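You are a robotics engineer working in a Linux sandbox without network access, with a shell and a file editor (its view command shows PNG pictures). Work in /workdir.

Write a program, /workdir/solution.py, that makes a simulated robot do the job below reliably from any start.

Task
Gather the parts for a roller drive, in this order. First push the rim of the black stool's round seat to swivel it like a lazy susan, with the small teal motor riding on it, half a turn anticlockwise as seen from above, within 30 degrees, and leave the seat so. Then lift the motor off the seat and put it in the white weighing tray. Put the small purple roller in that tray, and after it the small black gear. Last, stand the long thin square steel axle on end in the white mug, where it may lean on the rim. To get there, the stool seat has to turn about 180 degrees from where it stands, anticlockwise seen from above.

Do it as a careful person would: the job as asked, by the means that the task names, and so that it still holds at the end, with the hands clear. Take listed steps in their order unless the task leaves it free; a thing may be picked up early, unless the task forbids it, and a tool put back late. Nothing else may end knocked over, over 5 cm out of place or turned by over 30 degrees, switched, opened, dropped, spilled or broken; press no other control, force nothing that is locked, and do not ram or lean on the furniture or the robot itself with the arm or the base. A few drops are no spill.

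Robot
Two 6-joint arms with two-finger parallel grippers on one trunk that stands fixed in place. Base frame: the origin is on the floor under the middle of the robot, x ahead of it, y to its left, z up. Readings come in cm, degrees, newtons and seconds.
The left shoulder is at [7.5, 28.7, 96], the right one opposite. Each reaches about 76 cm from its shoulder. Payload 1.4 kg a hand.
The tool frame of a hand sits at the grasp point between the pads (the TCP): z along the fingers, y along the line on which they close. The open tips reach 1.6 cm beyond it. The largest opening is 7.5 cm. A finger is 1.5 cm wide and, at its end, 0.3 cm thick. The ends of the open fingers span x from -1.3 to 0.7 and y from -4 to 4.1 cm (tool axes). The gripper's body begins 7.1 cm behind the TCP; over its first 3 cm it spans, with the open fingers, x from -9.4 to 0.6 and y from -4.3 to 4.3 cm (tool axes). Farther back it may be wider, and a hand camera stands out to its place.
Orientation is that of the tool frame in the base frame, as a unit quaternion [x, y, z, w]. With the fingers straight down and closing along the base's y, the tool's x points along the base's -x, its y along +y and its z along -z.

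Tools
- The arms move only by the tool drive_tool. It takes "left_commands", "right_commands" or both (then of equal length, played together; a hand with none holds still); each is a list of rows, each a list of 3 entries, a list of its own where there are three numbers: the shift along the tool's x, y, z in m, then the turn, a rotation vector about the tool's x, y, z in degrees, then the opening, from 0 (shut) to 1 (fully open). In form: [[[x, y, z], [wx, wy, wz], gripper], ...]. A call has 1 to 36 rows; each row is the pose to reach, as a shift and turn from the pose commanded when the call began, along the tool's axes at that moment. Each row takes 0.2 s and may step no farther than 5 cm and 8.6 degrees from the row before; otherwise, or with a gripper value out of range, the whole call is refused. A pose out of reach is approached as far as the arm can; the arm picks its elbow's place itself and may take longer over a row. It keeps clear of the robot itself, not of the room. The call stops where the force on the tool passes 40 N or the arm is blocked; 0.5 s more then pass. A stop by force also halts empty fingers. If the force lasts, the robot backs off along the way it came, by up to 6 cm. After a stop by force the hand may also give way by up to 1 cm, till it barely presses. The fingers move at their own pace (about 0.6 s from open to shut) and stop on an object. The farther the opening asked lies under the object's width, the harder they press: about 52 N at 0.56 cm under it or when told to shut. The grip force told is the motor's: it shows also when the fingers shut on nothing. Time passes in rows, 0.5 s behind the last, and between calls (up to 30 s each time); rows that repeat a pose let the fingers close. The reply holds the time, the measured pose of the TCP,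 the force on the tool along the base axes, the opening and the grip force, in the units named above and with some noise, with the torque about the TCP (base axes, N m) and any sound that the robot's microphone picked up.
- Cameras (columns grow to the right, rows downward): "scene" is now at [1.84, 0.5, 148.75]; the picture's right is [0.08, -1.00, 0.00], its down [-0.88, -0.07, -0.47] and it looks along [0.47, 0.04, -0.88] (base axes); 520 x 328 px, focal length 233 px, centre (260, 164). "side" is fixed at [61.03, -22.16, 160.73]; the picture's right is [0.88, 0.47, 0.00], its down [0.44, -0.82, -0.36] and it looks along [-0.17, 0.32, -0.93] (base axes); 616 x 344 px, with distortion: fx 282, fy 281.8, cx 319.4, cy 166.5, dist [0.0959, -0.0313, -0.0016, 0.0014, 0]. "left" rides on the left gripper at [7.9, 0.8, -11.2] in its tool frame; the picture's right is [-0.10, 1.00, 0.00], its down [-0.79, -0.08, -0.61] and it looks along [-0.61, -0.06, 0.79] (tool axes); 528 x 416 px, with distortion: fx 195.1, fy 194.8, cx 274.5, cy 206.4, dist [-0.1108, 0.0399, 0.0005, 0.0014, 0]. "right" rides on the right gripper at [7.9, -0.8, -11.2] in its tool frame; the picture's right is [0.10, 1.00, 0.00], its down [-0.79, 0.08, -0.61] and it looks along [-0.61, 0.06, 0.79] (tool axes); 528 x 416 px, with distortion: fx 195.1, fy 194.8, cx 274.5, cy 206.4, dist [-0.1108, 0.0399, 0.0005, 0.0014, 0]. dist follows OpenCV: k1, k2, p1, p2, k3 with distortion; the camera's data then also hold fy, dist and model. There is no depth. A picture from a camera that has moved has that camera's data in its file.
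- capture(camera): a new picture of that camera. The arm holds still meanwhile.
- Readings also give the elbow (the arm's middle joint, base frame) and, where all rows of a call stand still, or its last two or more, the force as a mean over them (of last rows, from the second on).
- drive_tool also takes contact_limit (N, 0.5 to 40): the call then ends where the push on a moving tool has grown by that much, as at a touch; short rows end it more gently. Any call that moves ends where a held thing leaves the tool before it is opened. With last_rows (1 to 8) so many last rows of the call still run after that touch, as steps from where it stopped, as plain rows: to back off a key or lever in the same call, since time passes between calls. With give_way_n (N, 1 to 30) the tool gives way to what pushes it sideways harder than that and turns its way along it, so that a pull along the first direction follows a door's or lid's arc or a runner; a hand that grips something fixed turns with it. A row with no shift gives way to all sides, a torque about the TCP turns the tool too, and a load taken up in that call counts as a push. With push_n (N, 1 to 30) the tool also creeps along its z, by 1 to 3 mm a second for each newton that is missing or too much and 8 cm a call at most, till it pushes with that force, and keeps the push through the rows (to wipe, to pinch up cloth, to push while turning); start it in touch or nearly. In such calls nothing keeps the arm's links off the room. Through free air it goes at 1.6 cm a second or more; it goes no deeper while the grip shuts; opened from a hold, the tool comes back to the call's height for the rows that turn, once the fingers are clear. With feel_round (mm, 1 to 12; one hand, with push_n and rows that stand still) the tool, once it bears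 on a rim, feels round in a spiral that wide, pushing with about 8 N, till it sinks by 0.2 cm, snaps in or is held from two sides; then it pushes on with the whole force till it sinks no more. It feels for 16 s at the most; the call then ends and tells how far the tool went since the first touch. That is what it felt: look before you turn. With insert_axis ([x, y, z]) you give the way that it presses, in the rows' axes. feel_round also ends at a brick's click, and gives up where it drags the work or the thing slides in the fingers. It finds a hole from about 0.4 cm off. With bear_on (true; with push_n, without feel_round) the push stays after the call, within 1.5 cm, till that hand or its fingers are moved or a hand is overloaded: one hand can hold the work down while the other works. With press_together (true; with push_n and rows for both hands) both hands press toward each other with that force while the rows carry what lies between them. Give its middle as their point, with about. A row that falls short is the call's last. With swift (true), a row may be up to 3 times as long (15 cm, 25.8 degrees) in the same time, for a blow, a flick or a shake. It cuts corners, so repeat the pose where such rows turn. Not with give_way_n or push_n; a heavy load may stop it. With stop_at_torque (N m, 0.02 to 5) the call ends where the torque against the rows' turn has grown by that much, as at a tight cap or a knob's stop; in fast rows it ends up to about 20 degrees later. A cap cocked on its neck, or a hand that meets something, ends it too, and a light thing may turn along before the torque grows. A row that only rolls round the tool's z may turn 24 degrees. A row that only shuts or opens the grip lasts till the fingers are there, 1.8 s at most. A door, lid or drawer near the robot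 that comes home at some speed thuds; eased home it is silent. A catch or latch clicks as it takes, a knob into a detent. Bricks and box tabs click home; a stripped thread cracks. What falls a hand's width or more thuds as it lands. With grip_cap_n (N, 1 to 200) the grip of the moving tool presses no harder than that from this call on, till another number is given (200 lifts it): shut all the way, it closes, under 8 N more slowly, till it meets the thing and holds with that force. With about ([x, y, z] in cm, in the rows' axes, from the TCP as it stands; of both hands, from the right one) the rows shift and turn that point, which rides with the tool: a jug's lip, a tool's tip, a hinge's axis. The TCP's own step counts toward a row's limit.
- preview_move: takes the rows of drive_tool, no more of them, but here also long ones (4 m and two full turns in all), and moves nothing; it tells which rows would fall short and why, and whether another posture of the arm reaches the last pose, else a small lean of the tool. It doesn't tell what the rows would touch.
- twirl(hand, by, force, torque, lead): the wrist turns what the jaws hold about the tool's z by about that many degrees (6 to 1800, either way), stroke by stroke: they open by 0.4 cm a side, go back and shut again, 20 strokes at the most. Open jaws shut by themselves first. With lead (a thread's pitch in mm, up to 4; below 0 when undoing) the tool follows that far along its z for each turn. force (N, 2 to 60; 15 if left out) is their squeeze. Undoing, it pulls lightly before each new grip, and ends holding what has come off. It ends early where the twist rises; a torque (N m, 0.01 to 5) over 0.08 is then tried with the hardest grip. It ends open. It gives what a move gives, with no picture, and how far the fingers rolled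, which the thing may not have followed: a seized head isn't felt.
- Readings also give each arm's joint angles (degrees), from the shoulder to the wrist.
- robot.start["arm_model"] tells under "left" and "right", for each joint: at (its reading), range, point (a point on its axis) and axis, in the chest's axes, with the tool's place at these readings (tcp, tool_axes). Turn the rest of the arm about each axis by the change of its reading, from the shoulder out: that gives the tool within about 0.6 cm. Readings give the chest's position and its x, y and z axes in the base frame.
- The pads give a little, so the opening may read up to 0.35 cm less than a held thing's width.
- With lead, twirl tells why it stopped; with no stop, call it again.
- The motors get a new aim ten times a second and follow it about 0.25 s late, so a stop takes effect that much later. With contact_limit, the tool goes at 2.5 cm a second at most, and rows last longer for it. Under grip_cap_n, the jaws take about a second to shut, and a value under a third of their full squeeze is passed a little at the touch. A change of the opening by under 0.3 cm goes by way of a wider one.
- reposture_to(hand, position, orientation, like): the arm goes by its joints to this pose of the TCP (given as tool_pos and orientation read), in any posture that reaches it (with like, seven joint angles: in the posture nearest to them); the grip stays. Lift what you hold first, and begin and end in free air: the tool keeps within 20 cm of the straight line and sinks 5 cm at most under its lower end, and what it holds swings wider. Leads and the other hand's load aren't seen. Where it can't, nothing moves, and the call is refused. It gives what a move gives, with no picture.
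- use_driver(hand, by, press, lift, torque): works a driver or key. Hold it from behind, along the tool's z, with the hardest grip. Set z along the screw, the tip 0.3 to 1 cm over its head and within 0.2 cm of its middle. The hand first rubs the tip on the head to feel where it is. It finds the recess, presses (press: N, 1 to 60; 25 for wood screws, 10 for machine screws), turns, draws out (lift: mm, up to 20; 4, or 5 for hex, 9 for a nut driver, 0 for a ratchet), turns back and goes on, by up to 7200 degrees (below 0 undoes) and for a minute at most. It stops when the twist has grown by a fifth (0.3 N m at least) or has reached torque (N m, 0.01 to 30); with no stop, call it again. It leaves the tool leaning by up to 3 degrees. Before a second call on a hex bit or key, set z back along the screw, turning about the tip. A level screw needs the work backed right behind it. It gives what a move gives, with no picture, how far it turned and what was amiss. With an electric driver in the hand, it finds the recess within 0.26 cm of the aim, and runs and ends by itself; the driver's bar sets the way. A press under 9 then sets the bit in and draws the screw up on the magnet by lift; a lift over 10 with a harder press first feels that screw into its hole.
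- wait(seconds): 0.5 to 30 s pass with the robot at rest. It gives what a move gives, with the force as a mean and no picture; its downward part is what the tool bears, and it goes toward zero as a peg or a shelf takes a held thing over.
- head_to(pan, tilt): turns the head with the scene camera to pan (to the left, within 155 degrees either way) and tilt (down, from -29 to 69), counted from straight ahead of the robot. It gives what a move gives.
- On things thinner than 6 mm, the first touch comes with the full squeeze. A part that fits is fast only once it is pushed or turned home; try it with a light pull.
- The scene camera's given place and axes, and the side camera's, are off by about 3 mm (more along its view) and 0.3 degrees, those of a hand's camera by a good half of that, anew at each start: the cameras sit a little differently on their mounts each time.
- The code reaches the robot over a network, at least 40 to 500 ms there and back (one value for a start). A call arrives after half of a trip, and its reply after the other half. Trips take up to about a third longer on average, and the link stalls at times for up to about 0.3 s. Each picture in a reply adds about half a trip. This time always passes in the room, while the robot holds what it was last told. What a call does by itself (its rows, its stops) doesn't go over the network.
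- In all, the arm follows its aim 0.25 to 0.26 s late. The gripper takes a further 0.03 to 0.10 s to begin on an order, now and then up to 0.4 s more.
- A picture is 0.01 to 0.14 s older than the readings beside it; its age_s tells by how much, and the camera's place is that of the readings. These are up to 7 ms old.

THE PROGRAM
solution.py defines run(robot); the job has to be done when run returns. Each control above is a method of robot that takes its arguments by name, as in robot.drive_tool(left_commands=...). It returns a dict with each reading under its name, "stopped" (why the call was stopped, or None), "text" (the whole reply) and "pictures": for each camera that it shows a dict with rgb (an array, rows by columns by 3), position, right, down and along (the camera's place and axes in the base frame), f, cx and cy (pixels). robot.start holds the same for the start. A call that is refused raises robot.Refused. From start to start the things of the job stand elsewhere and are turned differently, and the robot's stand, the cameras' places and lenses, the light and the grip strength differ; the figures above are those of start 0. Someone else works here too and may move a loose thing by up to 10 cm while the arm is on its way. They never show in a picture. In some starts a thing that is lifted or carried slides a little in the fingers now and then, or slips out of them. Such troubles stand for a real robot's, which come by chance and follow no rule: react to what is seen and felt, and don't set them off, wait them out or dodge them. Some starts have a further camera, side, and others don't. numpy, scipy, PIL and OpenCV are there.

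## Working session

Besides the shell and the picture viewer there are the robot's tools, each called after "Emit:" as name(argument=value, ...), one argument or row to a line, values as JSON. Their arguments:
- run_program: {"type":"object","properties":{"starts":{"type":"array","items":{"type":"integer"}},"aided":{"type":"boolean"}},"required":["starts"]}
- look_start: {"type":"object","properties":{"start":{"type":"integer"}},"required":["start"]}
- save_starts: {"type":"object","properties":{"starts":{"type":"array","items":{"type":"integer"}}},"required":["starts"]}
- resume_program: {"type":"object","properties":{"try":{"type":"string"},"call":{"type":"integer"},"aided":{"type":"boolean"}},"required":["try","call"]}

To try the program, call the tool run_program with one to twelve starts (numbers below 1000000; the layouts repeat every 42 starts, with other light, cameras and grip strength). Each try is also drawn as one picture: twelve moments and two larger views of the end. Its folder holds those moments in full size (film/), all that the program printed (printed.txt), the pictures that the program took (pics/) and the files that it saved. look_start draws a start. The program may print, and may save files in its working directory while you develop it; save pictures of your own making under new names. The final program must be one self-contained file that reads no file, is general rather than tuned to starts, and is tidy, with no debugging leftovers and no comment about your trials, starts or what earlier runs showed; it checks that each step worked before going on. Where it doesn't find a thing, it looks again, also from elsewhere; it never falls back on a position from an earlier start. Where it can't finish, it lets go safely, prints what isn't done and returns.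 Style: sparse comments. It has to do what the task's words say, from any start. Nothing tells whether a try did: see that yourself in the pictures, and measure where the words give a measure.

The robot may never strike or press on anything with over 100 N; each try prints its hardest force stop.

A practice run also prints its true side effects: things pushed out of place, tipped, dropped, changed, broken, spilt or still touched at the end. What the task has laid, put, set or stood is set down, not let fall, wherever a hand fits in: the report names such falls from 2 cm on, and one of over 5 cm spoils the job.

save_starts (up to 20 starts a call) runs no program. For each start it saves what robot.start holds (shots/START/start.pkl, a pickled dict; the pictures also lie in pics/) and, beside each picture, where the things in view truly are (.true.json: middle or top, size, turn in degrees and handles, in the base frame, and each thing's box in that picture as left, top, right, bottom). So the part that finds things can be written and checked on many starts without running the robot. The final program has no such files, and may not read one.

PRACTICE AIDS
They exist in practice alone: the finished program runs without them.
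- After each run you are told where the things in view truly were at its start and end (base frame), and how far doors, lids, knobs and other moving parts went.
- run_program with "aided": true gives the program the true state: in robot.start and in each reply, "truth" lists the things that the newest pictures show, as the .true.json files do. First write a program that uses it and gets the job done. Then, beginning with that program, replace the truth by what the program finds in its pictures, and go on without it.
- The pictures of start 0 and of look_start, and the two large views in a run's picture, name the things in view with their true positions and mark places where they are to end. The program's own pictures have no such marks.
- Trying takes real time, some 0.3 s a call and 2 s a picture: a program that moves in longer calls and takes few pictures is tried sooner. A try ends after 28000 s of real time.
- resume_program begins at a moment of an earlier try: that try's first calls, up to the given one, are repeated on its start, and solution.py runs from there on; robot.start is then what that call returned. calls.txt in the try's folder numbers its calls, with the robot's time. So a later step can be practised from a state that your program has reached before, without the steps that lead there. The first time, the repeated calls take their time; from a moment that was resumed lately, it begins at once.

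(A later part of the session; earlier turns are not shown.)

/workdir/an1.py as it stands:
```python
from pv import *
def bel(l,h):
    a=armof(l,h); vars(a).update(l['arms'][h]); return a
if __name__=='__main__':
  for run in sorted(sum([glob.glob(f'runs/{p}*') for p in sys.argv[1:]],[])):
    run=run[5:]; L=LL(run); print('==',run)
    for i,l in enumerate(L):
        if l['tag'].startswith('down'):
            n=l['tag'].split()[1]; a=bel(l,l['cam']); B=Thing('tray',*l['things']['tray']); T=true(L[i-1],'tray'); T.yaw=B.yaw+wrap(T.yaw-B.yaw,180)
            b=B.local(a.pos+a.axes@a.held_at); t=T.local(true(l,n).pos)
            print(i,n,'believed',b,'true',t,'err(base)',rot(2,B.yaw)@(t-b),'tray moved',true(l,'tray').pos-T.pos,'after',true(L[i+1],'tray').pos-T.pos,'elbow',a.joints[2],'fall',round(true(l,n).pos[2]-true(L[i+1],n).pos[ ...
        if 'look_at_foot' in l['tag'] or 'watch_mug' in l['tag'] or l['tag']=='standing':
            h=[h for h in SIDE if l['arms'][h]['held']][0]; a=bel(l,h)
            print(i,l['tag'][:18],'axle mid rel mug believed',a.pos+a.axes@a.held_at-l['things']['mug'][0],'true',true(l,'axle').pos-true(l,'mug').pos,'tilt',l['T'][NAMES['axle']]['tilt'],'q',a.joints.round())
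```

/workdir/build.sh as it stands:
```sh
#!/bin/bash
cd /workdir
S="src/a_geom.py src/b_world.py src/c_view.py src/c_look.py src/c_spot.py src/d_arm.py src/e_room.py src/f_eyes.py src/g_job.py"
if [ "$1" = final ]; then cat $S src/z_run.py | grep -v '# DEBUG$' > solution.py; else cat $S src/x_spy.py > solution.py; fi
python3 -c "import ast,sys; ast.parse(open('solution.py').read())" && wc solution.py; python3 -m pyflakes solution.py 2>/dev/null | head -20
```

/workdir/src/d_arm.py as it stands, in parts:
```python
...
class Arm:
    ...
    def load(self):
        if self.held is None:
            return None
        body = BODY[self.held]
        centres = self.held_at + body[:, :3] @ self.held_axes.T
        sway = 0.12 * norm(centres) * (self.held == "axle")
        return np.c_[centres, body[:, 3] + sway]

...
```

```bash
cd /workdir && cp solution.py final_v1.py && ./build.sh && cat src/e_room.py && cat src/x_spy.py
```

```text
 1927 11557 95370 solution.py
PAD = np.array([-0.2, 0.0, 1.0])
STUB = 4.5
HEAD = np.array([2.6, 0.0, 149.5])
CAMERA, GAZE = np.array([7.9, 0.0, -11.2]), unit([-0.2, 0.0, 1.0])
UNFIT = 30.0


def other(hand):
    return "right" if hand == "left" else "left"


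def joint_cost(slack):
    return 0.02 * hinge(8 - hinge(slack)) ** 2 + np.where(slack < 1, 100 + 5 * hinge(-slack), 0)


def stretch_cost(q, wanted=SURE_ELBOW):
    return (hinge(wanted - q[..., 2]) / 8) ** 2


def gap_cost(gap, wanted):
    return 4 * hinge(1 - gap / wanted) ** 2 + 40 * hinge(-gap)


def rod_axes(angle):
    """Axes, in the tool frame, of an axle whose free end points that far from the tool's x towards its z."""
    return rot(1, -np.asarray(angle, float))


class Room:
    """What is known of the room, and the arms' ways through it."""

    def __init__(self, robot):
        self.robot = robot
        self.readings = dict(robot.start)
        self.arms = {hand: Arm(robot, hand, self.readings) for hand in SIDE}
        self.things = {}
        self.seat = self.edge = self.bench_yaw = self.clutter = self.standing_axle = None

    def bench(self):
        middle = heading(self.bench_yaw) * (self.edge + 50) + UP * (BENCH_Z - BENCH_THICK / 2)
        return box(middle, [100, 400, BENCH_THICK], self.bench_yaw)

    def furniture(self):
        if self.seat is None:
            return TRUNK
        return TRUNK + [self.bench(), cylinder(self.seat, SEAT_RADIUS, SEAT_Z - 6, SEAT_Z)]

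    def loose(self, *but):
        solids = [thing.distance for name, thing in self.things.items() if name not in but]
        return solids + [solid for solid in (self.clutter, self.standing_axle) if solid]

    def room(self, hand, *but):
        return self.furniture() + self.loose(*but) + [balls(*self.arms[other(hand)].spheres())]

    def pose_cost(self, hand, p, axes, width, load=None, but=(), wanted=2.0, near=0.8):
        """Cost of poses in which fingers and load may touch the furniture and come near loose things."""
        q, slack = self.arms[hand].solve(p, axes)
        ok = slack >= 1
        cost = joint_cost(slack) + 300 * ~ok
        centres, radii = arm_spheres(hand, q[ok], width, load, (p[ok], axes[ok]))
        arm = slice(FINGERS, len(radii) - (0 if load is None else len(load)))
        tall = gaps([self.things[name].distance for name in TALL if name in self.things], centres, radii).min(1)
        low = gaps(self.loose(*but, *TALL), centres, radii)
        body = np.minimum(low[:, arm], gaps(self.furniture(), centres[:, arm], radii[arm]))
        cost[ok] += gap_cost(body.min(1), wanted) + gap_cost(low.min(1), near) + 3 * gap_cost(tall, 3.0)
        return cost

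    def travel(self, hand, q):
        arm, solids = self.arms[hand], self.room(hand)

        def clearance(joints):
            return gaps(solids, *arm.spheres(joints)).min(-1)

        for margin, gain in ((4.5, 0.3), (4.0, 0.1), (1.5, 0.1)):
            path = plan_path(arm.joints, q, clearance, margin, gain)
            if path:
                return arm.follow(path, 0.8 if arm.held else 1.0)
            print("  NO PATH", margin, gain, clearance(np.array([arm.joints, q])))  # DEBUG
        raise Setback(f"no free way for the {hand} arm")

    def go(self, hand, p, axes):
        self.travel(hand, self.arms[hand].nearest_joints(p, axes))

    def park(self, hand):
        arm = self.arms[hand]
        q = np.array([45.0 * SIDE[hand], -10, 95, 80, 0, 0])
        if np.abs(arm.joints - q).max() > 8:
            self.travel(hand, q)
        arm.trust_readings()

    def withdraw(self, hand, backs, rises, step=1.0):
        """Moves the hand straight back and up, by those of the distances that leave it most room."""
        arm = self.arms[hand]
        offsets = np.outer(rises, UP) - np.outer(backs, arm.axes[:, 2])
        q = arm.nearest_joints(arm.pos + np.multiply.outer([0.4, 0.7, 1], offsets), arm.axes)
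        costs = gap_cost(gaps(self.room(hand), *arm.spheres(q)).min(-1), 5.0).sum(0) + stretch_cost(q[-1]) / 2
        print("  withdraw", costs)  # DEBUG
        arm.line(arm.pos + offsets[np.argmin(costs)], step=step)

    def back_off(self):
        for hand, arm in self.arms.items():
            if gaps(self.room(hand), *arm.spheres()).min() < 1.5:
                self.withdraw(hand, [4, 0, 3], [0, 4, 3])

    def holder(self):
        return next((hand for hand, arm in self.arms.items() if arm.held), None)

    def in_tray(self, name):
        if name not in self.things or "tray" not in self.things:
            return False
        return bool((np.abs(self.things["tray"].local(self.things[name].pos)) < TRAY / 2 + [0, 0, 4]).all())

    def step_aside(self, hand, target):
        """Takes the arm out of the head's view of the target; what it holds stays over the bench."""
        arm = self.arms[hand]
        if not arm.held:
            return self.park(hand)
        solids, now, tilt = self.room(hand), arm.joints, arm.axes[2]

        def cost(*q):
            q = np.stack(q, -1)
            p, axes = tool_pose(hand, q)
            total = gap_cost(gaps(solids, *arm.spheres(q)).min(1), 5.0) + norm(q - now) / 60 + 2 * norm(axes[:, 2] - tilt)
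            total += sum(4 * self.hides(hand, q, target, radius) for radius in (6, 10, 14, 18))
            return total + 0.5 * hinge(self.edge + 5 - p @ heading(self.bench_yaw)) + 0.1 * np.abs(p[:, 2] - BENCH_Z)

        self.travel(hand, search(cost, np.maximum(now - 70, JOINT_LOW + 8), np.minimum(now + 70, JOINT_HIGH - 8))[0])

    def face(self, hand, target, distance, wanted, like=None, keep_off=()):
        """Brings the hand's camera to look at the target, as nearly as it can along the wanted direction and in a posture like a given one."""
        arm, solids = self.arms[hand], [*keep_off, *self.room(hand)]
        screens = [self.bench(), solids[-1]] + [thing.distance for thing in self.things.values() if norm((thing.pos - target)[:2]) > 6]
        if not arm.held:
            arm.grip = max(arm.grip, 5.0)

        def pose(yaw, tilt, spin, far):
            axes = hand_axes(yaw, tilt) @ rot(2, spin)
            return target - axes @ CAMERA - (far * (axes @ GAZE).T).T, axes

        def cost(yaw, tilt, spin, far):
            p, axes = pose(yaw, tilt, spin, far)
            q, slack = arm.solve(p, axes)
            total = joint_cost(slack) + 12 * (1 - axes @ GAZE @ unit(wanted)) + ((far - distance) / 8) ** 2
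            total += stretch_cost(q) + (0 if like is None else norm(q - like) / 25)
            ok = slack >= 1
            if keep_off:
                total[ok] += 3 * self.hides(hand, q[ok], target, 4)
            sight = target - np.linspace(7, distance, 8)[:, None] * (axes[ok] @ GAZE)[:, None]
            total[ok] += np.minimum(3 * gap_cost(gaps(solids, *arm.spheres(q[ok])).min(1), 7.0)
                                    + gap_cost(gaps(screens, sight, 0).min(1), 5.0), 90)
            return total

        best, least = search(cost, [-180, -40, -180, distance - 3], [180, 95, 180, distance + 20])
        print("  face", hand, best, round(least, 1))  # DEBUG
        if least > UNFIT:
            raise Setback(f"the {hand} hand cannot get a view")
        self.go(hand, *pose(*best))
        arm.trust_readings()

    def hides(self, hand, q, target, radius):
        """Whether the arm at these joints is between the head and a ball round the target."""
        centres, radii = arm_spheres(hand, q, self.arms[hand].width)
        way = target - HEAD
        along = np.clip((centres - HEAD) @ way / (way @ way), 0, 1)
        return (norm(centres - HEAD - along[..., None] * way) < radii + along * radius).any(-1)




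import pickle,time,traceback,sys
NAMES={'motor':'spare motor','roller':'roller','gear':'small spur gear','axle':'square axle','tray':'weighing tray','mug':'mug','bottle':'water bottle'}
class Spy:
    def __init__(s,robot): s.r=robot; s.start=robot.start; s.Refused=robot.Refused; s.T={}; s.log=[]; s.moves=[]; s.last={}; s.job=None; s.take(robot.start); s.n=0
    def take(s,r):
        for t in r.get('truth') or []: s.T[t['name']]=t
        s.last.update({k:v for k,v in r.items() if k not in('pictures','truth','text','arm_model')})
    def __getattr__(s,n):
        def f(**k):
            r=getattr(s.r,n)(**k); s.take(r); s.n+=1; j=s.job
            fr=sys._getframe(1); tag=[]
            while fr and fr.f_code.co_name!='persist' and len(tag)<9: tag.append(fr.f_code.co_name+(':'+fr.f_locals['name'] if isinstance(fr.f_locals.get('name'),str) else '')); fr=fr.f_back
            if r.get('stopped'): print('  STOP',s.n,r['stopped'],tag)
            txt=r.get('text') or ''
            for ln in txt.splitlines():
                if 'sound' in ln.lower() or 'thud' in ln.lower(): print('  SOUND',s.n,ln)
            arms={h:dict(shift=a.shift.copy(),skew=a.skew.copy(),held=a.held,held_at=a.held_at,held_axes=a.held_axes,aim=a.aim) for h,a in j.arms.items()}
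            if n=='capture': s.log.append(dict(n=s.n,tag=' '.join(tag[1:4]),cam=k['camera'],pic=r['pictures'][k['camera']],T=dict(s.T),fresh=[t['name'] for t in r.get('truth') or []],r=dict(s.last),arms=arms,things={m:(t.pos.copy(),t.yaw) for m,t in j.things.items()},room=(j.seat,j.bench_yaw,j.edge)))
            else: s.moves.append(dict(n=s.n,tag=tag,r=dict(s.last),arms=arms,k=k))
            return r
        return f
class Dev(Job):
    was={}
    def true(s,n):
        t=s.robot.T.get(NAMES[n])
        if not t: return None
        p=np.array(t['centre']); yaw=t.get('yaw',0)+90*(n=='motor')
        return Thing(n,p-1.9*heading(yaw)*(n=='mug'),yaw)
    def snap(s,c):
        v=super().snap(c)
        for n in NAMES:
            t=s.true(n)
            if t and NAMES[n] in s.robot.log[-1]['fresh']:
                o=s.was.get(n)
                if o and n in s.things and not s.unchecked_turn and (norm(t.pos-o.pos)>0.6 or abs(wrap(t.yaw-o.yaw))>5): print('  MOVED',n,t.pos-o.pos,wrap(t.yaw-o.yaw),'call',s.robot.n)
                s.was[n]=t if n in s.things else None
        return v
    def spot(s,view,n,everywhere=True):
        ok=super().spot(view,n,everywhere); t=s.true(n)
        if not ok: print('  NOT SPOTTED',n,everywhere,'pic',len(s.robot.log)-1)
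        elif t:
            e=s.things[n].pos-t.pos; y=wrap(s.things[n].yaw-t.yaw,180 if n in('tray','axle') else 360)*(n in('motor','tray','axle','mug'))
            if everywhere or norm(e)>1.8: print(f"  spot {n} {s.things[n].pos} err {e} {y:.0f} pic {len(s.robot.log)-1} call {s.robot.n}",'BAD'*int(norm(e)>2.2))
        elif everywhere: print(f"  spot {n} {s.things[n].pos} {s.things[n].yaw:.0f} pic {len(s.robot.log)-1} call {s.robot.n}")
        return ok
    def look_into_tray(s,n):
        ok=super().look_into_tray(n)
        for m in PARTS[:PARTS.index(n)+1]:
            if s.true(m) and m in s.things: print('  tray has',m,'err',s.things[m].pos-s.things['tray'].pos-s.true(m).pos+s.true('tray').pos,'true local',s.true('tray').local(s.true(m).pos),'tilt',s.robot.T[NAMES[m]]['tilt'])
        return ok
    def note(s,h,tag):
        a=s.arms[h]; n=tag.split()[-1]; n=n if n in NAMES else 'axle'
        if not s.robot.T: return print(' ',tag,'w',a.width,'call',s.robot.n)
        s.snap(h); t=s.robot.T[NAMES[n]]; s.robot.log[-1]['tag']=tag
        print(' ',tag,'w',a.width,'obj',t['centre'],'tilt',t['tilt'],'in read tool',(t['centre']-a.read_pose()[0])@a.read_pose()[1],'held_at',a.held_at if a.held else None,'call',s.robot.n,'pic',len(s.robot.log)-1)
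def run(robot):
    np.set_printoptions(precision=2,suppress=True,linewidth=200)
    spy=Spy(robot); t=time.process_time(); spy.job=Dev(spy)
    with open('out.txt','w') as f, contextlib.redirect_stdout(f):
        try: spy.job.work()
        except Exception: traceback.print_exc(file=f)
        print('cpu',round(time.process_time()-t),'calls',spy.n,'pics',len(spy.log))
    pickle.dump(spy.log,open('log.pkl','wb')); pickle.dump(spy.moves,open('moves.pkl','wb'))
    print(''.join(l for l in open('out.txt') if l.startswith(('Setback','Not done','Done','The ','Traceback'))))
```

Emit:
run_program(
  starts=[1002,1001,1007,1008,1009],
  aided=true,
)

```text
start 1002: the program ran to its end; ended at 651 s after 263 calls; force stops 0; side effects: none; picture: runs/023_start1002/film.png
truly, at the start (base frame, cm): stool seat middle [50.0, 0.0, 46.3], turned to 0.0 degrees (shut 0.0, open 360.0); spare motor middle [47.0, 2.4, 51.1], turned -58.0 degrees; weighing tray middle [77.6, 7.5, 76.2], turned -80.0 degrees; roller middle [61.7, 1.7, 75.0], turned -144.0 degrees; small spur gear middle [62.4, 12.4, 74.6], turned 105.0 degrees; square axle middle [72.1, -20.0, 74.3], turned 0.0 degrees; mug middle [71.8, 20.0, 78.7], turned 0.0 degrees; lid middle [62.0, 35.0, 95.0], turned -90.0 degrees
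truly, at the end (base frame, cm): stool seat middle [50.0, 0.0, 46.3], turned to 175.7 degrees (shut 0.0, open 360.0); spare motor middle [78.4, 7.5, 75.9], turned 104.0 degrees; weighing tray middle [77.2, 7.9, 76.2], turned -82.0 degrees; roller middle [75.8, 11.3, 75.3], turned -110.0 degrees; small spur gear middle [77.3, 4.3, 76.3], turned 0.0 degrees; square axle middle [72.7, 19.4, 83.0], turned -15.0 degrees; mug middle [71.8, 20.0, 78.7], turned 0.0 degrees; lid middle [62.0, 35.0, 95.0], turned -90.0 degrees
truly, parts that move: stool seat turns from 0 (shut) to 360 (open) degrees: 0 at the start, 0 to 175.7 on the way, 175.7 at the end; surface cleaner trigger turns from 0 (shut) to 20 (open) degrees: -0 at the start, -0 to -0 on the way, -0 at the end; hood flap turns from 0 (shut) to -75 (open) degrees: 0 at the start, 0 to 0 on the way, 0 at the end; omni wheel turns from 0 (shut) to 360 (open) degrees: 0 at the start, 0 to 0 on the way, 0 at the end; rear clamp turns from -40 (shut) to 0 (open) degrees: 0 at the start, 0 to 0 on the way, 0 at the end; tank valve turns from 0 (shut) to 10 (open) degrees: 0 at the start, 0 to 0 on the way, 0 at the end; lift stick turns from -24 (shut) to 24 (open) degrees: -0 at the start, -0 to -0 on the way, -0 at the end; claw button slides from 0 (shut) to 2 (open) mm: -0 at the start, -0 to -0 on the way, -0 at the end
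Done.

start 1001: the program ran to its end; ended at 585 s after 247 calls; force stops 0; side effects: none; picture: runs/023_start1001/film.png
truly, at the start (base frame, cm): stool seat middle [45.0, 5.0, 46.3], turned to -0.0 degrees (shut 0.0, open 360.0); spare motor middle [45.0, 4.5, 51.1], turned 22.0 degrees; weighing tray middle [79.9, 14.6, 76.2], turned -79.0 degrees; roller middle [54.8, -11.3, 75.0], turned -161.0 degrees; small spur gear middle [55.9, 10.8, 74.6], turned 77.0 degrees; square axle middle [67.1, -15.0, 74.3], turned 0.0 degrees; mug middle [61.9, 21.0, 78.7], turned 146.0 degrees; lid middle [57.0, 40.0, 95.0], turned -90.0 degrees
truly, at the end (base frame, cm): stool seat middle [45.0, 5.0, 46.3], turned to 174.3 degrees (shut 0.0, open 360.0); spare motor middle [80.1, 14.3, 75.9], turned -63.0 degrees; weighing tray middle [79.6, 14.4, 76.2], turned -77.0 degrees; roller middle [81.7, 19.1, 75.5], turned 3.0 degrees; small spur gear middle [76.6, 17.3, 76.2], turned 121.0 degrees; square axle middle [61.2, 21.8, 83.0], turned 141.0 degrees; mug middle [61.9, 21.0, 78.7], turned 146.0 degrees; lid middle [57.0, 40.0, 95.0], turned -90.0 degrees; hood flap middle [59.8, -60.2, 113.0], turned to 0.0 degrees (shut 0.0, open -75.0); water bottle middle [57.0, 40.0, 84.6], turned -90.0 degrees
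truly, parts that move: stool seat turns from 0 (shut) to 360 (open) degrees: -0 at the start, -0 to 174.3 on the way, 174.3 at the end; hood flap turns from 0 (shut) to -75 (open) degrees: 0 at the start, 0 to 0 on the way, 0 at the end; rear clamp turns from -40 (shut) to 0 (open) degrees: 0 at the start, 0 to 0 on the way, 0 at the end; tank valve turns from 0 (shut) to 10 (open) degrees: 0 at the start, 0 to 0 on the way, 0 at the end; omni wheel turns from 0 (shut) to 360 (open) degrees: 0 at the start, 0 to 0 on the way, 0 at the end; omni wheel turns from 0 (shut) to 360 (open) degrees: 0 at the start, 0 to 0 on the way, 0 at the end; lift stick turns from -24 (shut) to 24 (open) degrees: -0 at the start, -0 to -0 on the way, 0 at the end; claw button slides from 0 (shut) to 2 (open) mm: -0 at the start, -0 to -0 on the way, -0 at the end
Done.

start 1007: the program ran to its end; ended at 523 s after 256 calls; force stops 0; side effects: none; picture: runs/023_start1007/film.png
truly, at the start (base frame, cm): stool seat middle [45.0, 5.0, 46.3], turned to -0.0 degrees (shut 0.0, open 360.0); spare motor middle [49.9, -5.7, 51.1], turned 135.0 degrees; weighing tray middle [70.6, 9.5, 76.2], turned 83.0 degrees; roller middle [52.1, -2.2, 75.0], turned -33.0 degrees; small spur gear middle [52.2, 17.3, 74.6], turned 0.0 degrees; square axle middle [67.1, -15.0, 74.3], turned 0.0 degrees; mug middle [63.8, 22.4, 78.7], turned 11.0 degrees; lid middle [57.0, 40.0, 95.0], turned -90.0 degrees; water bottle middle [57.0, 40.0, 84.6], turned -90.0 degrees
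truly, at the end (base frame, cm): stool seat middle [45.0, 5.0, 46.3], turned to 182.4 degrees (shut 0.0, open 360.0); spare motor middle [68.1, 8.1, 75.9], turned -104.0 degrees; weighing tray middle [69.4, 9.8, 76.2], turned 76.0 degrees; roller middle [72.3, 13.1, 75.3], turned -19.0 degrees; small spur gear middle [68.9, 13.2, 74.9], turned 10.0 degrees; square axle middle [59.3, 21.3, 83.1], turned -168.0 degrees; mug middle [63.8, 22.4, 78.7], turned 11.0 degrees; lid middle [57.0, 40.0, 95.0], turned -90.0 degrees; hood flap middle [59.8, -60.2, 113.0], turned to 0.0 degrees (shut 0.0, open -75.0); water bottle middle [57.0, 40.0, 84.6], turned -90.0 degrees
truly, parts that move: stool seat turns from 0 (shut) to 360 (open) degrees: -0 at the start, -0 to 182.5 on the way, 182.4 at the end; hood flap turns from 0 (shut) to -75 (open) degrees: 0 at the start, 0 to 0 on the way, 0 at the end; rear clamp turns from -40 (shut) to 0 (open) degrees: 0 at the start, 0 to 0 on the way, 0 at the end; omni wheel turns from 0 (shut) to 360 (open) degrees: 0 at the start, 0 to 0 on the way, 0 at the end; tank valve turns from 0 (shut) to 10 (open) degrees: 0 at the start, 0 to 0 on the way, 0 at the end; air vent button slides from 0 (shut) to 2 (open) mm: -0 at the start, -0 to -0 on the way, -0 at the end; power strip switch turns from -9 (shut) to 9 (open) degrees: -9 at the start, -9 to -9 on the way, -9 at the end; omni wheel turns from 0 (shut) to 360 (open) degrees: 0 at the start, 0 to 0 on the way, 0 at the end
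Done.

start 1008: the program ran to its end; ended at 556 s after 267 calls; force stops 0; side effects: none; picture: runs/023_start1008/film.png
truly, at the start (base frame, cm): stool seat middle [45.0, 0.0, 46.3], turned to -0.0 degrees (shut 0.0, open 360.0); spare motor middle [43.1, -7.5, 51.1], turned -151.0 degrees; weighing tray middle [70.1, 7.1, 76.2], turned -9.0 degrees; roller middle [55.3, -7.9, 75.0], turned -6.0 degrees; small spur gear middle [51.9, 10.0, 74.6], turned 155.0 degrees; square axle middle [67.1, -20.0, 74.3], turned 0.0 degrees; mug middle [55.2, 22.6, 78.7], turned 123.0 degrees; lid middle [57.0, 35.0, 95.0], turned -90.0 degrees; water bottle middle [57.0, 35.0, 84.6], turned -90.0 degrees
truly, at the end (base frame, cm): stool seat middle [45.0, 0.0, 46.3], turned to 176.2 degrees (shut 0.0, open 360.0); spare motor middle [69.4, 6.1, 75.9], turned 78.0 degrees; weighing tray middle [69.8, 7.8, 76.2], turned -8.0 degrees; roller middle [74.7, 9.2, 75.3], turned 45.0 degrees; small spur gear middle [68.2, 10.3, 76.3], turned -174.0 degrees; square axle middle [54.0, 19.2, 83.0], turned -146.0 degrees; mug middle [55.2, 22.6, 78.7], turned 122.0 degrees; lid middle [57.0, 35.0, 95.0], turned -90.0 degrees; hood flap middle [59.8, -65.2, 113.0], turned to 0.0 degrees (shut 0.0, open -75.0); water bottle middle [57.0, 35.0, 84.6], turned -90.0 degrees
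truly, parts that move: stool seat turns from 0 (shut) to 360 (open) degrees: -0 at the start, -1.1 to 176.3 on the way, 176.2 at the end; hood flap turns from 0 (shut) to -75 (open) degrees: 0 at the start, 0 to 0 on the way, 0 at the end; surface cleaner trigger turns from 0 (shut) to 20 (open) degrees: -0 at the start, -0 to -0 on the way, -0 at the end; omni wheel turns from 0 (shut) to 360 (open) degrees: 0 at the start, 0 to 0 on the way, 0 at the end; rear clamp turns from -40 (shut) to 0 (open) degrees: 0 at the start, 0 to 0 on the way, 0 at the end; tank valve turns from 0 (shut) to 10 (open) degrees: 0 at the start, 0 to 0 on the way, 0 at the end; omni wheel turns from 0 (shut) to 360 (open) degrees: 0 at the start, 0 to 0 on the way, 0 at the end; air vent button slides from 0 (shut) to 2 (open) mm: -0 at the start, -0 to -0 on the way, -0 at the end
Done.

start 1009: the program ran to its end; ended at 604 s after 277 calls; force stops 0; side effects: none; picture: runs/023_start1009/film.png
truly, at the start (base frame, cm): stool seat middle [45.0, 5.0, 46.3], turned to -0.0 degrees (shut 0.0, open 360.0); spare motor middle [44.9, -6.2, 51.1], turned -102.0 degrees; weighing tray middle [77.6, 13.5, 76.2], turned -152.0 degrees; roller middle [51.9, 9.8, 75.0], turned -83.0 degrees; small spur gear middle [58.2, 14.3, 74.6], turned -24.0 degrees; square axle middle [67.1, -15.0, 74.3], turned 0.0 degrees; mug middle [61.1, 22.8, 78.7], turned 173.0 degrees; lid middle [57.0, 40.0, 95.0], turned -90.0 degrees
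truly, at the end (base frame, cm): stool seat middle [45.0, 5.0, 46.3], turned to 182.2 degrees (shut 0.0, open 360.0); spare motor middle [78.7, 14.5, 75.9], turned 90.0 degrees; weighing tray middle [76.7, 14.5, 76.2], turned -156.0 degrees; roller middle [73.5, 9.8, 75.6], turned -64.0 degrees; small spur gear middle [73.5, 13.9, 74.9], turned -61.0 degrees; square axle middle [65.7, 22.5, 83.0], turned 3.0 degrees; mug middle [61.1, 22.8, 78.7], turned 173.0 degrees; lid middle [57.0, 40.0, 95.0], turned -90.0 degrees; hood flap middle [59.8, -60.2, 113.0], turned to 0.0 degrees (shut 0.0, open -75.0); water bottle middle [57.0, 40.0, 84.6], turned -90.0 degrees
truly, parts that move: stool seat turns from 0 (shut) to 360 (open) degrees: -0 at the start, -0 to 182.2 on the way, 182.2 at the end; hood flap turns from 0 (shut) to -75 (open) degrees: 0 at the start, 0 to 0 on the way, 0 at the end; rear clamp turns from -40 (shut) to 0 (open) degrees: 0 at the start, 0 to 0 on the way, 0 at the end; omni wheel turns from 0 (shut) to 360 (open) degrees: 0 at the start, 0 to 0 on the way, 0 at the end; tank valve turns from 0 (shut) to 10 (open) degrees: 0 at the start, 0 to 0 on the way, 0 at the end; lift stick turns from -24 (shut) to 24 (open) degrees: -0 at the start, -0 to -0 on the way, 0 at the end; power strip switch turns from -9 (shut) to 9 (open) degrees: -9 at the start, -9 to -9 on the way, -9 at the end; claw button slides from 0 (shut) to 2 (open) mm: -0 at the start, -0 to -0 on the way, -0 at the end
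Done.
```

Emit:
run_program(
  starts=[1002],
)

```text
start 1002: the program ran to its end; ended at 754 s after 286 calls; force stops 0; side effects: none; picture: runs/024_start1002/film.png
truly, at the start (base frame, cm): stool seat middle [50.0, 0.0, 46.3], turned to 0.0 degrees (shut 0.0, open 360.0); spare motor middle [47.0, 2.4, 51.1], turned -58.0 degrees; weighing tray middle [77.6, 7.5, 76.2], turned -80.0 degrees; roller middle [61.7, 1.7, 75.0], turned -144.0 degrees; small spur gear middle [62.4, 12.4, 74.6], turned 105.0 degrees; square axle middle [72.1, -20.0, 74.3], turned 0.0 degrees; mug middle [71.8, 20.0, 78.7], turned 0.0 degrees; lid middle [62.0, 35.0, 95.0], turned -90.0 degrees
truly, at the end (base frame, cm): stool seat middle [50.0, 0.0, 46.3], turned to 181.1 degrees (shut 0.0, open 360.0); spare motor middle [78.9, 7.7, 75.9], turned 101.0 degrees; weighing tray middle [77.5, 8.0, 76.2], turned -82.0 degrees; roller middle [80.2, 11.6, 75.3], turned -93.0 degrees; small spur gear middle [76.6, 11.6, 74.9], turned 120.0 degrees; square axle middle [70.9, 19.8, 84.8], turned 31.0 degrees; mug middle [71.8, 20.0, 78.7], turned 0.0 degrees; lid middle [62.0, 35.0, 95.0], turned -90.0 degrees
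truly, parts that move: stool seat turns from 0 (shut) to 360 (open) degrees: 0 at the start, -0.1 to 181.1 on the way, 181.1 at the end; surface cleaner trigger turns from 0 (shut) to 20 (open) degrees: -0 at the start, -0 to -0 on the way, -0 at the end; lift stick turns from -24 (shut) to 24 (open) degrees: -0 at the start, -0 to -0 on the way, -0 at the end; claw button slides from 0 (shut) to 2 (open) mm: -0 at the start, -0 to -0 on the way, -0 at the end; controller power button slides from 0 (shut) to 2 (open) mm: -0 at the start, -0 to -0 on the way, -0 at the end; conveyor button slides from 0 (shut) to 2 (open) mm: -0 at the start, -0 to -0 on the way, -0 at the end; drive stick turns from -24 (shut) to 24 (open) degrees: 0 at the start, 0 to 0 on the way, -0 at the end; power strip switch turns from -9 (shut) to 9 (open) degrees: -9 at the start, -9 to -9 on the way, -9 at the end
Setback: stopped in row 24 (left hand): the arm was blocked; the commanded pose is now the measured one
Setback: the roller caught on the tray's rim
Setback: the roller caught on the tray's rim
Setback: the roller caught on the tray's rim
Setback: the roller caught on the tray's rim
Setback: the roller caught on the tray's rim
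Setback: the roller caught on the tray's rim
Setback: the roller slipped out of the left hand
Done.
```

```bash
cd /workdir && grep -n "" runs/024_start1002/out.txt | sed -n 28,110p | cut -c1-220; cat mv.py
```

```text
28:  spot motor [52.89 -2.56 51.15] -145 pic 6 call 51
29:pick motor left cost 4.8 way [  2.84  34.45 -17.31   0.1 ] q [-40. 101.  44.   9.  29. -74.]
30:  NO PATH 4.5 0.3 [12.75  2.32]
31:  close motor left 0.71 shift [ 0.64  1.05 -1.09] skew [2.5 2.  0.8]
32:  close motor left 0.74 shift [-0.04 -0.01  0.05] skew [0.1 0.3 0. ]
33:  gripped motor w 3.86 call 61
34:  lifted motor w 3.82 call 63
35:tray plan motor cost 26.4 [ -1.29   0.04   1.27  20.39   8.16 -26.8    4.33  -0.59   2.94   2.33] q [-19.  87.  30.  -6.   9. -27.]
36:  face left [-1.23 51.28  0.4  25.95] 2.0
37:  NO PATH 4.5 0.3 [3.66 6.52]
38:  STOP 64 stopped in row 24 (left hand): the arm was blocked; the commanded pose is now the measured one ['drive', 'run_through', 'follow', 'travel', 'go', 'face', 'put_in_tray:motor', 'gather:motor']
39:Setback: stopped in row 24 (left hand): the arm was blocked; the commanded pose is now the measured one
40:tray plan motor cost 27.1 [ -0.94   0.03   1.51  20.04  11.39 -21.32   3.79  -0.37   4.14   2.63] q [-20.  86.  30.  -7.  13. -22.]
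41:  face left [-1.15 51.57  2.18 25.92] 1.8
42:  close tray left 0.50 shift [ 0.1  -0.01 -1.24] skew [2.4 4.  0.4]
43:tray plan motor cost 23.8 [ -0.41   0.12   0.83  22.09   9.89 -23.     4.09  -0.55   3.83   2.54] q [-19.  81.  42. -15.  10. -24.]
44:  close tray left 0.63 shift [ 0.44  0.22 -0.46] skew [-0.4 -1.1 -0.4]
45:tray plan motor cost 23.8 [ -0.44   0.13   0.91  21.65  12.04 -23.2    3.93  -0.5    3.63   2.57] q [-20.  80.  43. -14.  14. -25.]
46:set at [ 0.13 -0.08 -0.08]
47:  down motor w 3.72 call 76
48:  withdraw [0.   0.01 0.3 ]
49:  released motor w 4.51 call 79
50:  face left [168.37 -33.27 -56.88  27.06] 1.8
51:  close tray left 0.77 shift [ 0.44  0.46 -1.69] skew [1.6 3.1 0.2]
52:    in tray motor 0.45
53:  spot roller [61.91  1.72 75.  ] 0 pic 12 call 85
54:pick roller left cost 0.1 way [ 0.05 37.   -0.08  0.  ] q [-27.  70.  51.  22.  -0.  -0.]
55:  close roller left 0.94 shift [ 0.56  0.76 -1.4 ] skew [ 1.8  0.7 -0.6]
56:  close roller left 0.94 shift [0.03 0.11 0.03] skew [-0.1 -0.2 -0.8]
57:    lower 0.2 at [ 1.16 -0.36  2.28] moved 1.22 droop [0. 0. 0.] F [-7.0, 4.6, 0.6]
58:    lower 1.0 at [ 1.22 -0.44  1.21] moved 1.07 droop [0. 0. 0.] F [-10.9, 7.6, 1.5]
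59:    lower 1.8 at [ 1.44 -0.46  1.  ] moved 0.21 droop [0. 0. 0.] F [-2.4, 1.0, 2.6]
60:  gripped roller w 2.21 call 96
61:  lifted roller w 2.18 call 98
62:tray plan roller cost 20.6 [  3.43   2.57   2.66  27.22  23.43 -15.74   3.98  -0.57] q [-21.  84.  32.   3.  28. -18.]
63:  face left [ 6.72 55.54 -3.26 24.51] 1.5
64:  close tray left 0.60 shift [ 0.56  0.3  -1.33] skew [ 2.4  3.3 -0.3]
65:tray plan roller cost 20.5 [  3.38   2.54   2.72  27.14  23.66 -16.52   4.03  -0.52] q [-22.  77.  45.  -7.  28. -21.]
66:  close tray left 0.64 shift [-0.02 -0.15 -0.1 ] skew [0.1 0.1 0.6]
67:tray plan roller cost 20.4 [  3.38   2.52   2.71  27.03  23.33 -16.03   4.05  -0.52] q [-21.  77.  46.  -8.  27. -20.]
68:set at [ 0.64 -0.47  3.36]
69:Setback: the roller caught on the tray's rim
70:tray plan roller cost 23.6 [  3.33   2.62   2.79  27.54  23.76 -17.51   4.    -0.49] q [-21.  84.  31.   3.  28. -20.]
71:  face left [ 6.48 54.83 -4.22 24.71] 1.5
72:  close tray left 0.60 shift [ 0.46  0.57 -1.41] skew [2.3 3.4 0.7]
73:tray plan roller cost 23.3 [  3.37   2.52   2.72  27.86  22.16 -17.44   4.05  -0.52] q [-21.  77.  45.  -7.  26. -21.]
74:  close tray left 0.66 shift [ 0.08 -0.3  -0.05] skew [-0.1 -0.4 -0.6]
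75:tray plan roller cost 23.2 [  3.38   2.5    2.7   27.4   22.82 -16.89   4.07  -0.53] q [-21.  77.  45.  -7.  27. -20.]
76:set at [ 0.62 -0.66  3.26]
77:Setback: the roller caught on the tray's rim
78:tray plan roller cost 25.8 [  3.39   2.55   2.73  27.39  23.33 -17.04   4.05  -0.49] q [-21.  84.  32.   3.  28. -20.]
79:  face left [ 5.54 54.29 -6.75 24.62] 1.5
80:  close tray left 0.64 shift [ 0.04  0.47 -1.18] skew [2.1 4.  0.6]
81:tray plan roller cost 25.5 [  3.39   2.49   2.7   27.42  22.68 -16.89   4.07  -0.53] q [-21.  79.  42.  -7.  26. -20.]
82:  close tray left 0.63 shift [ 0.45 -0.31 -0.28] skew [ 0.3 -0.3 -0.3]
83:tray plan roller cost 25.5 [  3.4    2.48   2.69  27.72  22.45 -16.87   4.08  -0.54] q [-21.  77.  46.  -8.  26. -20.]
84:set at [ 0.5  -0.51  2.96]
85:Setback: the roller caught on the tray's rim
86:tray plan roller cost 27.4 [  3.48   2.63   2.49  28.49  21.95 -16.44   3.97  -0.52] q [-21.  84.  31.   5.  26. -19.]
87:  face left [ 3.79 54.06 -4.71 24.63] 1.5
88:  close tray left 0.62 shift [ 0.34  0.51 -1.33] skew [2.5 3.5 0.5]
89:tray plan roller cost 27.2 [  3.38   2.53   2.69  28.1   22.   -18.     4.05  -0.53] q [-21.  78.  44.  -6.  25. -21.]
90:  close tray left 0.64 shift [ 0.2  -0.36 -0.12] skew [ 0.  -0.3 -0.2]
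91:tray plan roller cost 27.3 [  3.36   2.56   2.66  28.26  21.81 -17.93   4.02  -0.52] q [-21.  76.  46.  -7.  25. -21.]
92:set at [ 0.57 -0.47  2.88]
93:Setback: the roller caught on the tray's rim
94:tray plan roller cost 28.5 [  3.43   2.68   2.25  27.75  22.3  -13.96   3.96  -0.49] q [-21.  85.  31.   3.  27. -17.]
95:  face left [ 4.44 55.05 -0.29 24.47] 1.5
96:  close tray left 0.60 shift [ 0.44  0.6  -1.36] skew [2.1 3.4 0.2]
97:tray plan roller cost 28.2 [  3.47   2.7    2.17  27.99  22.37 -14.03   3.96  -0.48] q [-22.  78.  44.  -6.  27. -18.]
98:  close tray left 0.66 shift [ 0.06 -0.43 -0.11] skew [ 0.3 -0.1  0.1]
99:tray plan roller cost 28.3 [  3.41   2.63   2.13  28.3   21.43 -15.47   3.99  -0.5 ] q [-21.  77.  46.  -7.  25. -19.]
100:set at [ 0.6  -0.38  2.8 ]
101:Setback: the roller caught on the tray's rim
102:tray plan roller cost 29.6 [  3.48   2.83   2.36  28.32  22.11 -13.18   3.87  -0.43] q [-21.  84.  31.   4.  26. -16.]
103:  face left [ 3.7  54.81 -0.88 24.41] 1.5
104:  close tray left 0.64 shift [ 0.02  0.32 -1.15] skew [2.4 3.8 1.4]
105:tray plan roller cost 29.0 [  3.44   2.73   2.15  28.2   21.8  -14.     3.93  -0.47] q [-21.  79.  43.  -7.  24. -17.]
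106:  close tray left 0.65 shift [ 0.46 -0.15 -0.27] skew [-0.1 -0.4 -1.3]
107:tray plan roller cost 28.9 [  3.43   2.7    2.15  28.25  21.7  -14.69   3.95  -0.48] q [-21.  77.  45.  -7.  25. -18.]
108:set at [ 0.67 -0.53  3.23]
109:Setback: the roller caught on the tray's rim
110:tray plan roller cost 29.7 [  3.47   2.73   2.23  28.33  21.8  -15.26   3.93  -0.47] q [-21.  84.  32.   3.  26. -18.]
from an1 import *
run,h,a,b=sys.argv[1],sys.argv[2],int(sys.argv[3]),int(sys.argv[4])
for m in pickle.load(open(f'runs/{run}/moves.pkl','rb')):
    if a<=m['n']<=b:
        A=bel(m,h); k=m['k'].get(h+'_commands'); goal=A.aim[0]+A.aim[1]@k[-1][0]*100+A.shift if k else None
        print(m['n'],[t for t in m['tag'] if t not in('drive','run_through','line')][:3],'pos',A.pos,'cmd',goal,'F',m['r'][h+'_contact_force'],'w',A.width,'q',A.joints.round())
```

```bash
cd /workdir && python3 mv.py 024_start1002 left 56 112 | cut -c1-200; python3 - <<'E'
import pickle
for m in pickle.load(open('/workdir/runs/024_start1002/moves.pkl','rb')):
    if m['n'] in (62,63,64,65,66,70,93,105): print(m['n'], m['r']['left_joint angles'], m['r']['left_tool_pos'], m['r']['left_elbow'], m['r']['time_s'], len(m['k'].get('left_commands',[])))
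E
```

```text
56 ['settle', 'pick:motor', 'gather:motor'] pos [50.76 -3.29 54.99] cmd [50.67 -2.93 54.54] F [-5.4, 4.2, 5.7] w 6.49 q [-43.  90.  60.   4.  30. -76.]
58 ['settle', 'pick:motor', 'gather:motor'] pos [50.8  -3.39 55.09] cmd [50.67 -2.93 54.54] F [-1.1, 1.1, 3.1] w 6.49 q [-43.  90.  59.   4.  31. -76.]
59 ['settle', 'pick:motor', 'gather:motor'] pos [50.72 -3.33 54.96] cmd [50.51 -2.81 54.37] F [-0.6, 0.0, 1.1] w 6.49 q [-43.  90.  60.   3.  31. -76.]
60 ['settle', 'pick:motor', 'gather:motor'] pos [52.03 -2.8  52.2 ] cmd [52.   -2.41 51.8 ] F [-7.2, 4.4, 5.3] w 6.49 q [-42.  98.  49.   5.  30. -74.]
61 ['set_grip', 'pick:motor', 'gather:motor'] pos [52.61 -3.07 52.75] cmd [52.   -2.41 51.8 ] F [0.2, -1.0, 2.5] w 3.86 q [-41.  98.  49.   4.  31. -74.]
62 ['pick:motor', 'gather:motor'] pos [50.77 -1.83 53.7 ] cmd [51.71 -2.98 55.39] F [3.6, -3.5, -6.0] w 3.82 q [-42.  92.  58.   5.  31. -74.]
63 ['pick:motor', 'gather:motor'] pos [48.23 -2.49 55.65] cmd [49.45 -3.58 57.39] F [0.7, 0.8, -2.0] w 3.82 q [-44.  85.  67.   4.  30. -77.]
64 ['follow', 'travel', 'go'] pos [ 49.2  -12.83  75.14] cmd [62.1  -8.34 84.53] F [-7.5, 6.1, -0.8] w 3.76 q [-44.  71.  49.  28.   5. -36.]
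65 ['follow', 'travel', 'go'] pos [67.21  7.12 86.48] cmd [68.04  7.61 87.29] F [3.6, -2.9, -2.5] w 3.74 q [-24.  61.  51.  18.  18. -13.]
67 ['follow', 'travel', 'go'] pos [75.67  7.12 87.38] cmd [76.2   7.39 85.95] F [4.7, -1.3, 0.7] w 3.74 q [-19.  70.  48. -11.  11. -24.]
69 ['settle', 'put_in_tray:motor', 'gather:motor'] pos [76.01  7.54 85.58] cmd [76.17  7.31 83.95] F [-6.9, 3.1, 0.1] w 3.74 q [-20.  71.  48. -12.  14. -24.]
70 ['settle', 'put_in_tray:motor', 'gather:motor'] pos [76.28  7.24 83.64] cmd [76.32  7.08 82.33] F [-6.1, 2.7, 0.4] w 3.74 q [-20.  74.  46. -12.  14. -24.]
71 ['settle', 'put_in_tray:motor', 'gather:motor'] pos [76.24  7.24 83.58] cmd [76.21  7.15 82.64] F [4.0, -0.8, -1.5] w 3.74 q [-20.  74.  45. -12.  14. -24.]
72 ['settle', 'put_in_tray:motor', 'gather:motor'] pos [76.01  7.32 82.94] cmd [76.14  7.22 83.02] F [8.0, -2.1, -2.9] w 3.74 q [-20.  74.  46. -12.  14. -24.]
73 ['settle', 'put_in_tray:motor', 'gather:motor'] pos [75.77  7.44 82.7 ] cmd [76.3   7.2  84.03] F [-5.0, 1.9, -4.3] w 3.74 q [-20.  74.  46. -11.  14. -24.]
74 ['settle', 'put_in_tray:motor', 'gather:motor'] pos [76.28  7.33 81.6 ] cmd [76.3   7.2  80.44] F [-2.1, 0.5, -1.4] w 3.74 q [-20.  77.  45. -14.  14. -24.]
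75 ['settle', 'put_in_tray:motor', 'gather:motor'] pos [76.17  7.31 80.25] cmd [76.19  7.18 79.2 ] F [-6.8, 2.8, 0.7] w 3.74 q [-20.  78.  44. -14.  14. -24.]
76 ['settle', 'put_in_tray:motor', 'gather:motor'] pos [76.3   7.23 79.28] cmd [76.19  7.18 78.2 ] F [-9.6, 3.9, 1.3] w 3.72 q [-20.  80.  43. -15.  14. -24.]
77 ['set_grip', 'release', 'let_go:motor'] pos [76.75  7.1  80.2 ] cmd [76.19  7.18 78.2 ] F [-5.4, 2.4, 0.2] w 4.51 q [-20.  80.  43. -18.  14. -24.]
78 ['put_in_tray:motor', 'gather:motor'] pos [76.92  7.01 86.58] cmd [76.75  7.1  85.45] F [10.8, -3.6, -3.7] w 4.51 q [-20.  73.  42. -10.  14. -24.]
79 ['withdraw', 'put_in_tray:motor', 'gather:motor'] pos [74.56  7.33 90.71] cmd [74.54  7.2  89.34] F [8.3, -3.4, -1.1] w 4.51 q [-21.  62.  56. -12.  15. -24.]
80 ['follow', 'travel', 'go'] pos [68.51  8.44 89.3 ] cmd [68.4   8.27 88.08] F [13.4, -6.0, 0.0] w 5.02 q [-26.  56.  55.  25.  10.  94.]
81 ['follow', 'travel', 'go'] pos [67.73  7.44 89.52] cmd [67.58  7.33 88.3 ] F [-0.7, 0.3, -1.5] w 5.02 q [-26.  56.  53.  31.   9. 110.]
83 ['follow', 'travel', 'park'] pos [ 36.04  46.88 103.13] cmd [ 36.95  47.14 104.09] F [4.8, 2.9, 4.0] w 5.02 q [28. -2. 93. 61. -7. 34.]
84 ['follow', 'travel', 'park'] pos [ 21.83  46.58 102.27] cmd [ 22.9   46.91 104.07] F [0.8, 0.3, 1.9] w 5.02 q [ 50. -15. 104.  74.  -5.   3.]
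86 ['follow', 'travel', 'go'] pos [60.35  7.01 86.35] cmd [60.08  7.37 84.71] F [-8.6, 3.6, 0.1] w 5.02 q [-22.  49.  69.  20.  -2.  -2.]
87 ['follow', 'travel', 'go'] pos [59.79  2.98 82.22] cmd [58.82  3.28 80.24] F [-5.4, 3.2, 1.1] w 5.02 q [-27.  55.  67.  17.   1.  -1.]
89 ['settle', 'pick:roller', 'gather:roller'] pos [61.1   2.51 80.51] cmd [59.97  2.73 78.29] F [-11.9, 6.7, 0.2] w 5.02 q [-28.  58.  61.  18.   1.  -1.]
91 ['settle', 'pick:roller', 'gather:roller'] pos [61.14  2.37 80.7 ] cmd [59.97  2.73 78.29] F [2.5, -0.3, 0.2] w 5.02 q [-28.  59.  60.  19.   1.  -2.]
92 ['settle', 'pick:roller', 'gather:roller'] pos [62.53  1.68 79.15] cmd [61.26  2.06 76.65] F [-8.1, 5.7, 1.7] w 5.02 q [-28.  65.  52.  21.   1.  -2.]
93 ['lower', 'pick:roller', 'gather:roller'] pos [62.42  1.7  77.93] cmd [61.26  2.06 75.45] F [-7.0, 4.6, 0.6] w 5.02 q [-28.  66.  52.  21.   1.  -2.]
94 ['lower', 'pick:roller', 'gather:roller'] pos [62.48  1.62 76.86] cmd [61.26  2.06 74.65] F [-10.9, 7.6, 1.5] w 5.02 q [-28.  68.  52.  20.   1.  -2.]
95 ['lower', 'pick:roller', 'gather:roller'] pos [62.7   1.6  76.65] cmd [61.26  2.06 73.85] F [-2.4, 1.0, 2.6] w 5.02 q [-28.  68.  52.  19.   1.  -2.]
96 ['set_grip', 'pick:roller', 'gather:roller'] pos [62.65  1.69 76.38] cmd [61.26  2.06 73.85] F [-3.3, 2.2, 1.0] w 2.21 q [-28.  68.  52.  19.   1.  -2.]
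97 ['pick:roller', 'gather:roller'] pos [61.73  2.03 79.34] cmd [60.9   2.25 78.72] F [7.2, -3.5, -2.0] w 2.21 q [-28.  64.  54.  23.   1.  -2.]
98 ['pick:roller', 'gather:roller'] pos [59.55  3.09 81.35] cmd [58.95  3.27 80.82] F [6.3, -4.0, -1.1] w 2.18 q [-28.  55.  65.  21.   1.  -2.]
99 ['follow', 'travel', 'go'] pos [68.68  6.39 88.58] cmd [68.63  6.68 86.06] F [-9.2, 4.6, 0.5] w 2.18 q [-26.  62.  50.  14.  27. -22.]
101 ['follow', 'travel', 'go'] pos [74.81  9.92 86.88] cmd [74.59 10.51 83.79] F [-16.1, 6.2, 1.1] w 2.18 q [-22.  68.  48.  -5.  29. -21.]
103 ['settle', 'put_in_tray:roller', 'gather:roller'] pos [75.06 10.03 85.28] cmd [74.61 10.51 81.79] F [-4.3, 1.3, 2.0] w 2.16 q [-22.  70.  49.  -9.  28. -20.]
104 ['settle', 'put_in_tray:roller', 'gather:roller'] pos [75.11 10.04 82.98] cmd [74.61 10.51 80.  ] F [-2.4, 0.2, -0.2] w 2.16 q [-22.  73.  48. -10.  28. -20.]
105 ['settle', 'put_in_tray:roller', 'gather:roller'] pos [75.24 10.04 82.36] cmd [74.61 10.51 79.  ] F [-5.1, 0.5, 1.6] w 2.16 q [-22.  74.  48. -12.  28. -20.]
106 ['put_in_tray:roller', 'gather:roller'] pos [74.8  10.27 85.36] cmd [74.61 10.51 84.29] F [3.1, -1.6, -1.9] w 2.16 q [-22.  69.  49.  -7.  28. -20.]
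107 ['follow', 'travel', 'go'] pos [68.96  6.93 86.82] cmd [68.56  6.76 86.24] F [6.8, -2.6, -2.0] w 2.16 q [-25.  64.  48.  14.  27. -24.]
109 ['follow', 'travel', 'go'] pos [74.86  9.85 86.72] cmd [74.62 10.52 83.78] F [-15.7, 6.5, 2.0] w 2.14 q [-22.  68.  48.  -5.  26. -21.]
111 ['settle', 'put_in_tray:roller', 'gather:roller'] pos [75.07  9.93 84.94] cmd [74.64 10.53 81.79] F [-3.9, 1.8, 0.7] w 2.14 q [-22.  71.  47.  -7.  27. -21.]
112 ['settle', 'put_in_tray:roller', 'gather:roller'] pos [75.17  9.9  82.98] cmd [74.64 10.53 79.99] F [-1.9, 0.8, 1.7] w 2.14 q [-22.  73.  47.  -9.  27. -21.]
62 [41.7, 92.0, 0.0, 58.0, 5.0, 120.6, 74.2] [50.17, -2.87, 54.74] [27.2, 11.11, 95.11] 265.2 8
63 [44.0, 85.4, 0.0, 67.3, 4.4, 120.5, 76.6] [47.63, -3.53, 56.69] [26.4, 10.29, 98.09] 267.1 5
64 [43.8, 70.9, 0.0, 49.0, 28.5, 95.2, 36.2] [49.2, -12.83, 75.14] [25.5, 11.4, 104.6] 283.8 24
65 [24.1, 61.3, 0.0, 50.7, 18.5, 107.6, 12.7] [67.21, 7.12, 86.48] [29.02, 19.7, 108.71] 290.4 18
70 [20.1, 74.2, 0.0, 45.5, -12.4, 104.5, 24.3] [75.73, 7.03, 85.33] [31.7, 20.61, 103.21] 299.8 4
93 [27.7, 66.2, 0.0, 52.1, 20.7, 90.9, 1.5] [61.84, 0.83, 79.3] [29.21, 17.81, 106.6] 351.1 5
105 [21.6, 74.0, 0.0, 47.7, -11.5, 118.4, 19.9] [74.71, 9.89, 83.79] [31.5, 19.88, 103.3] 374.4 5
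```

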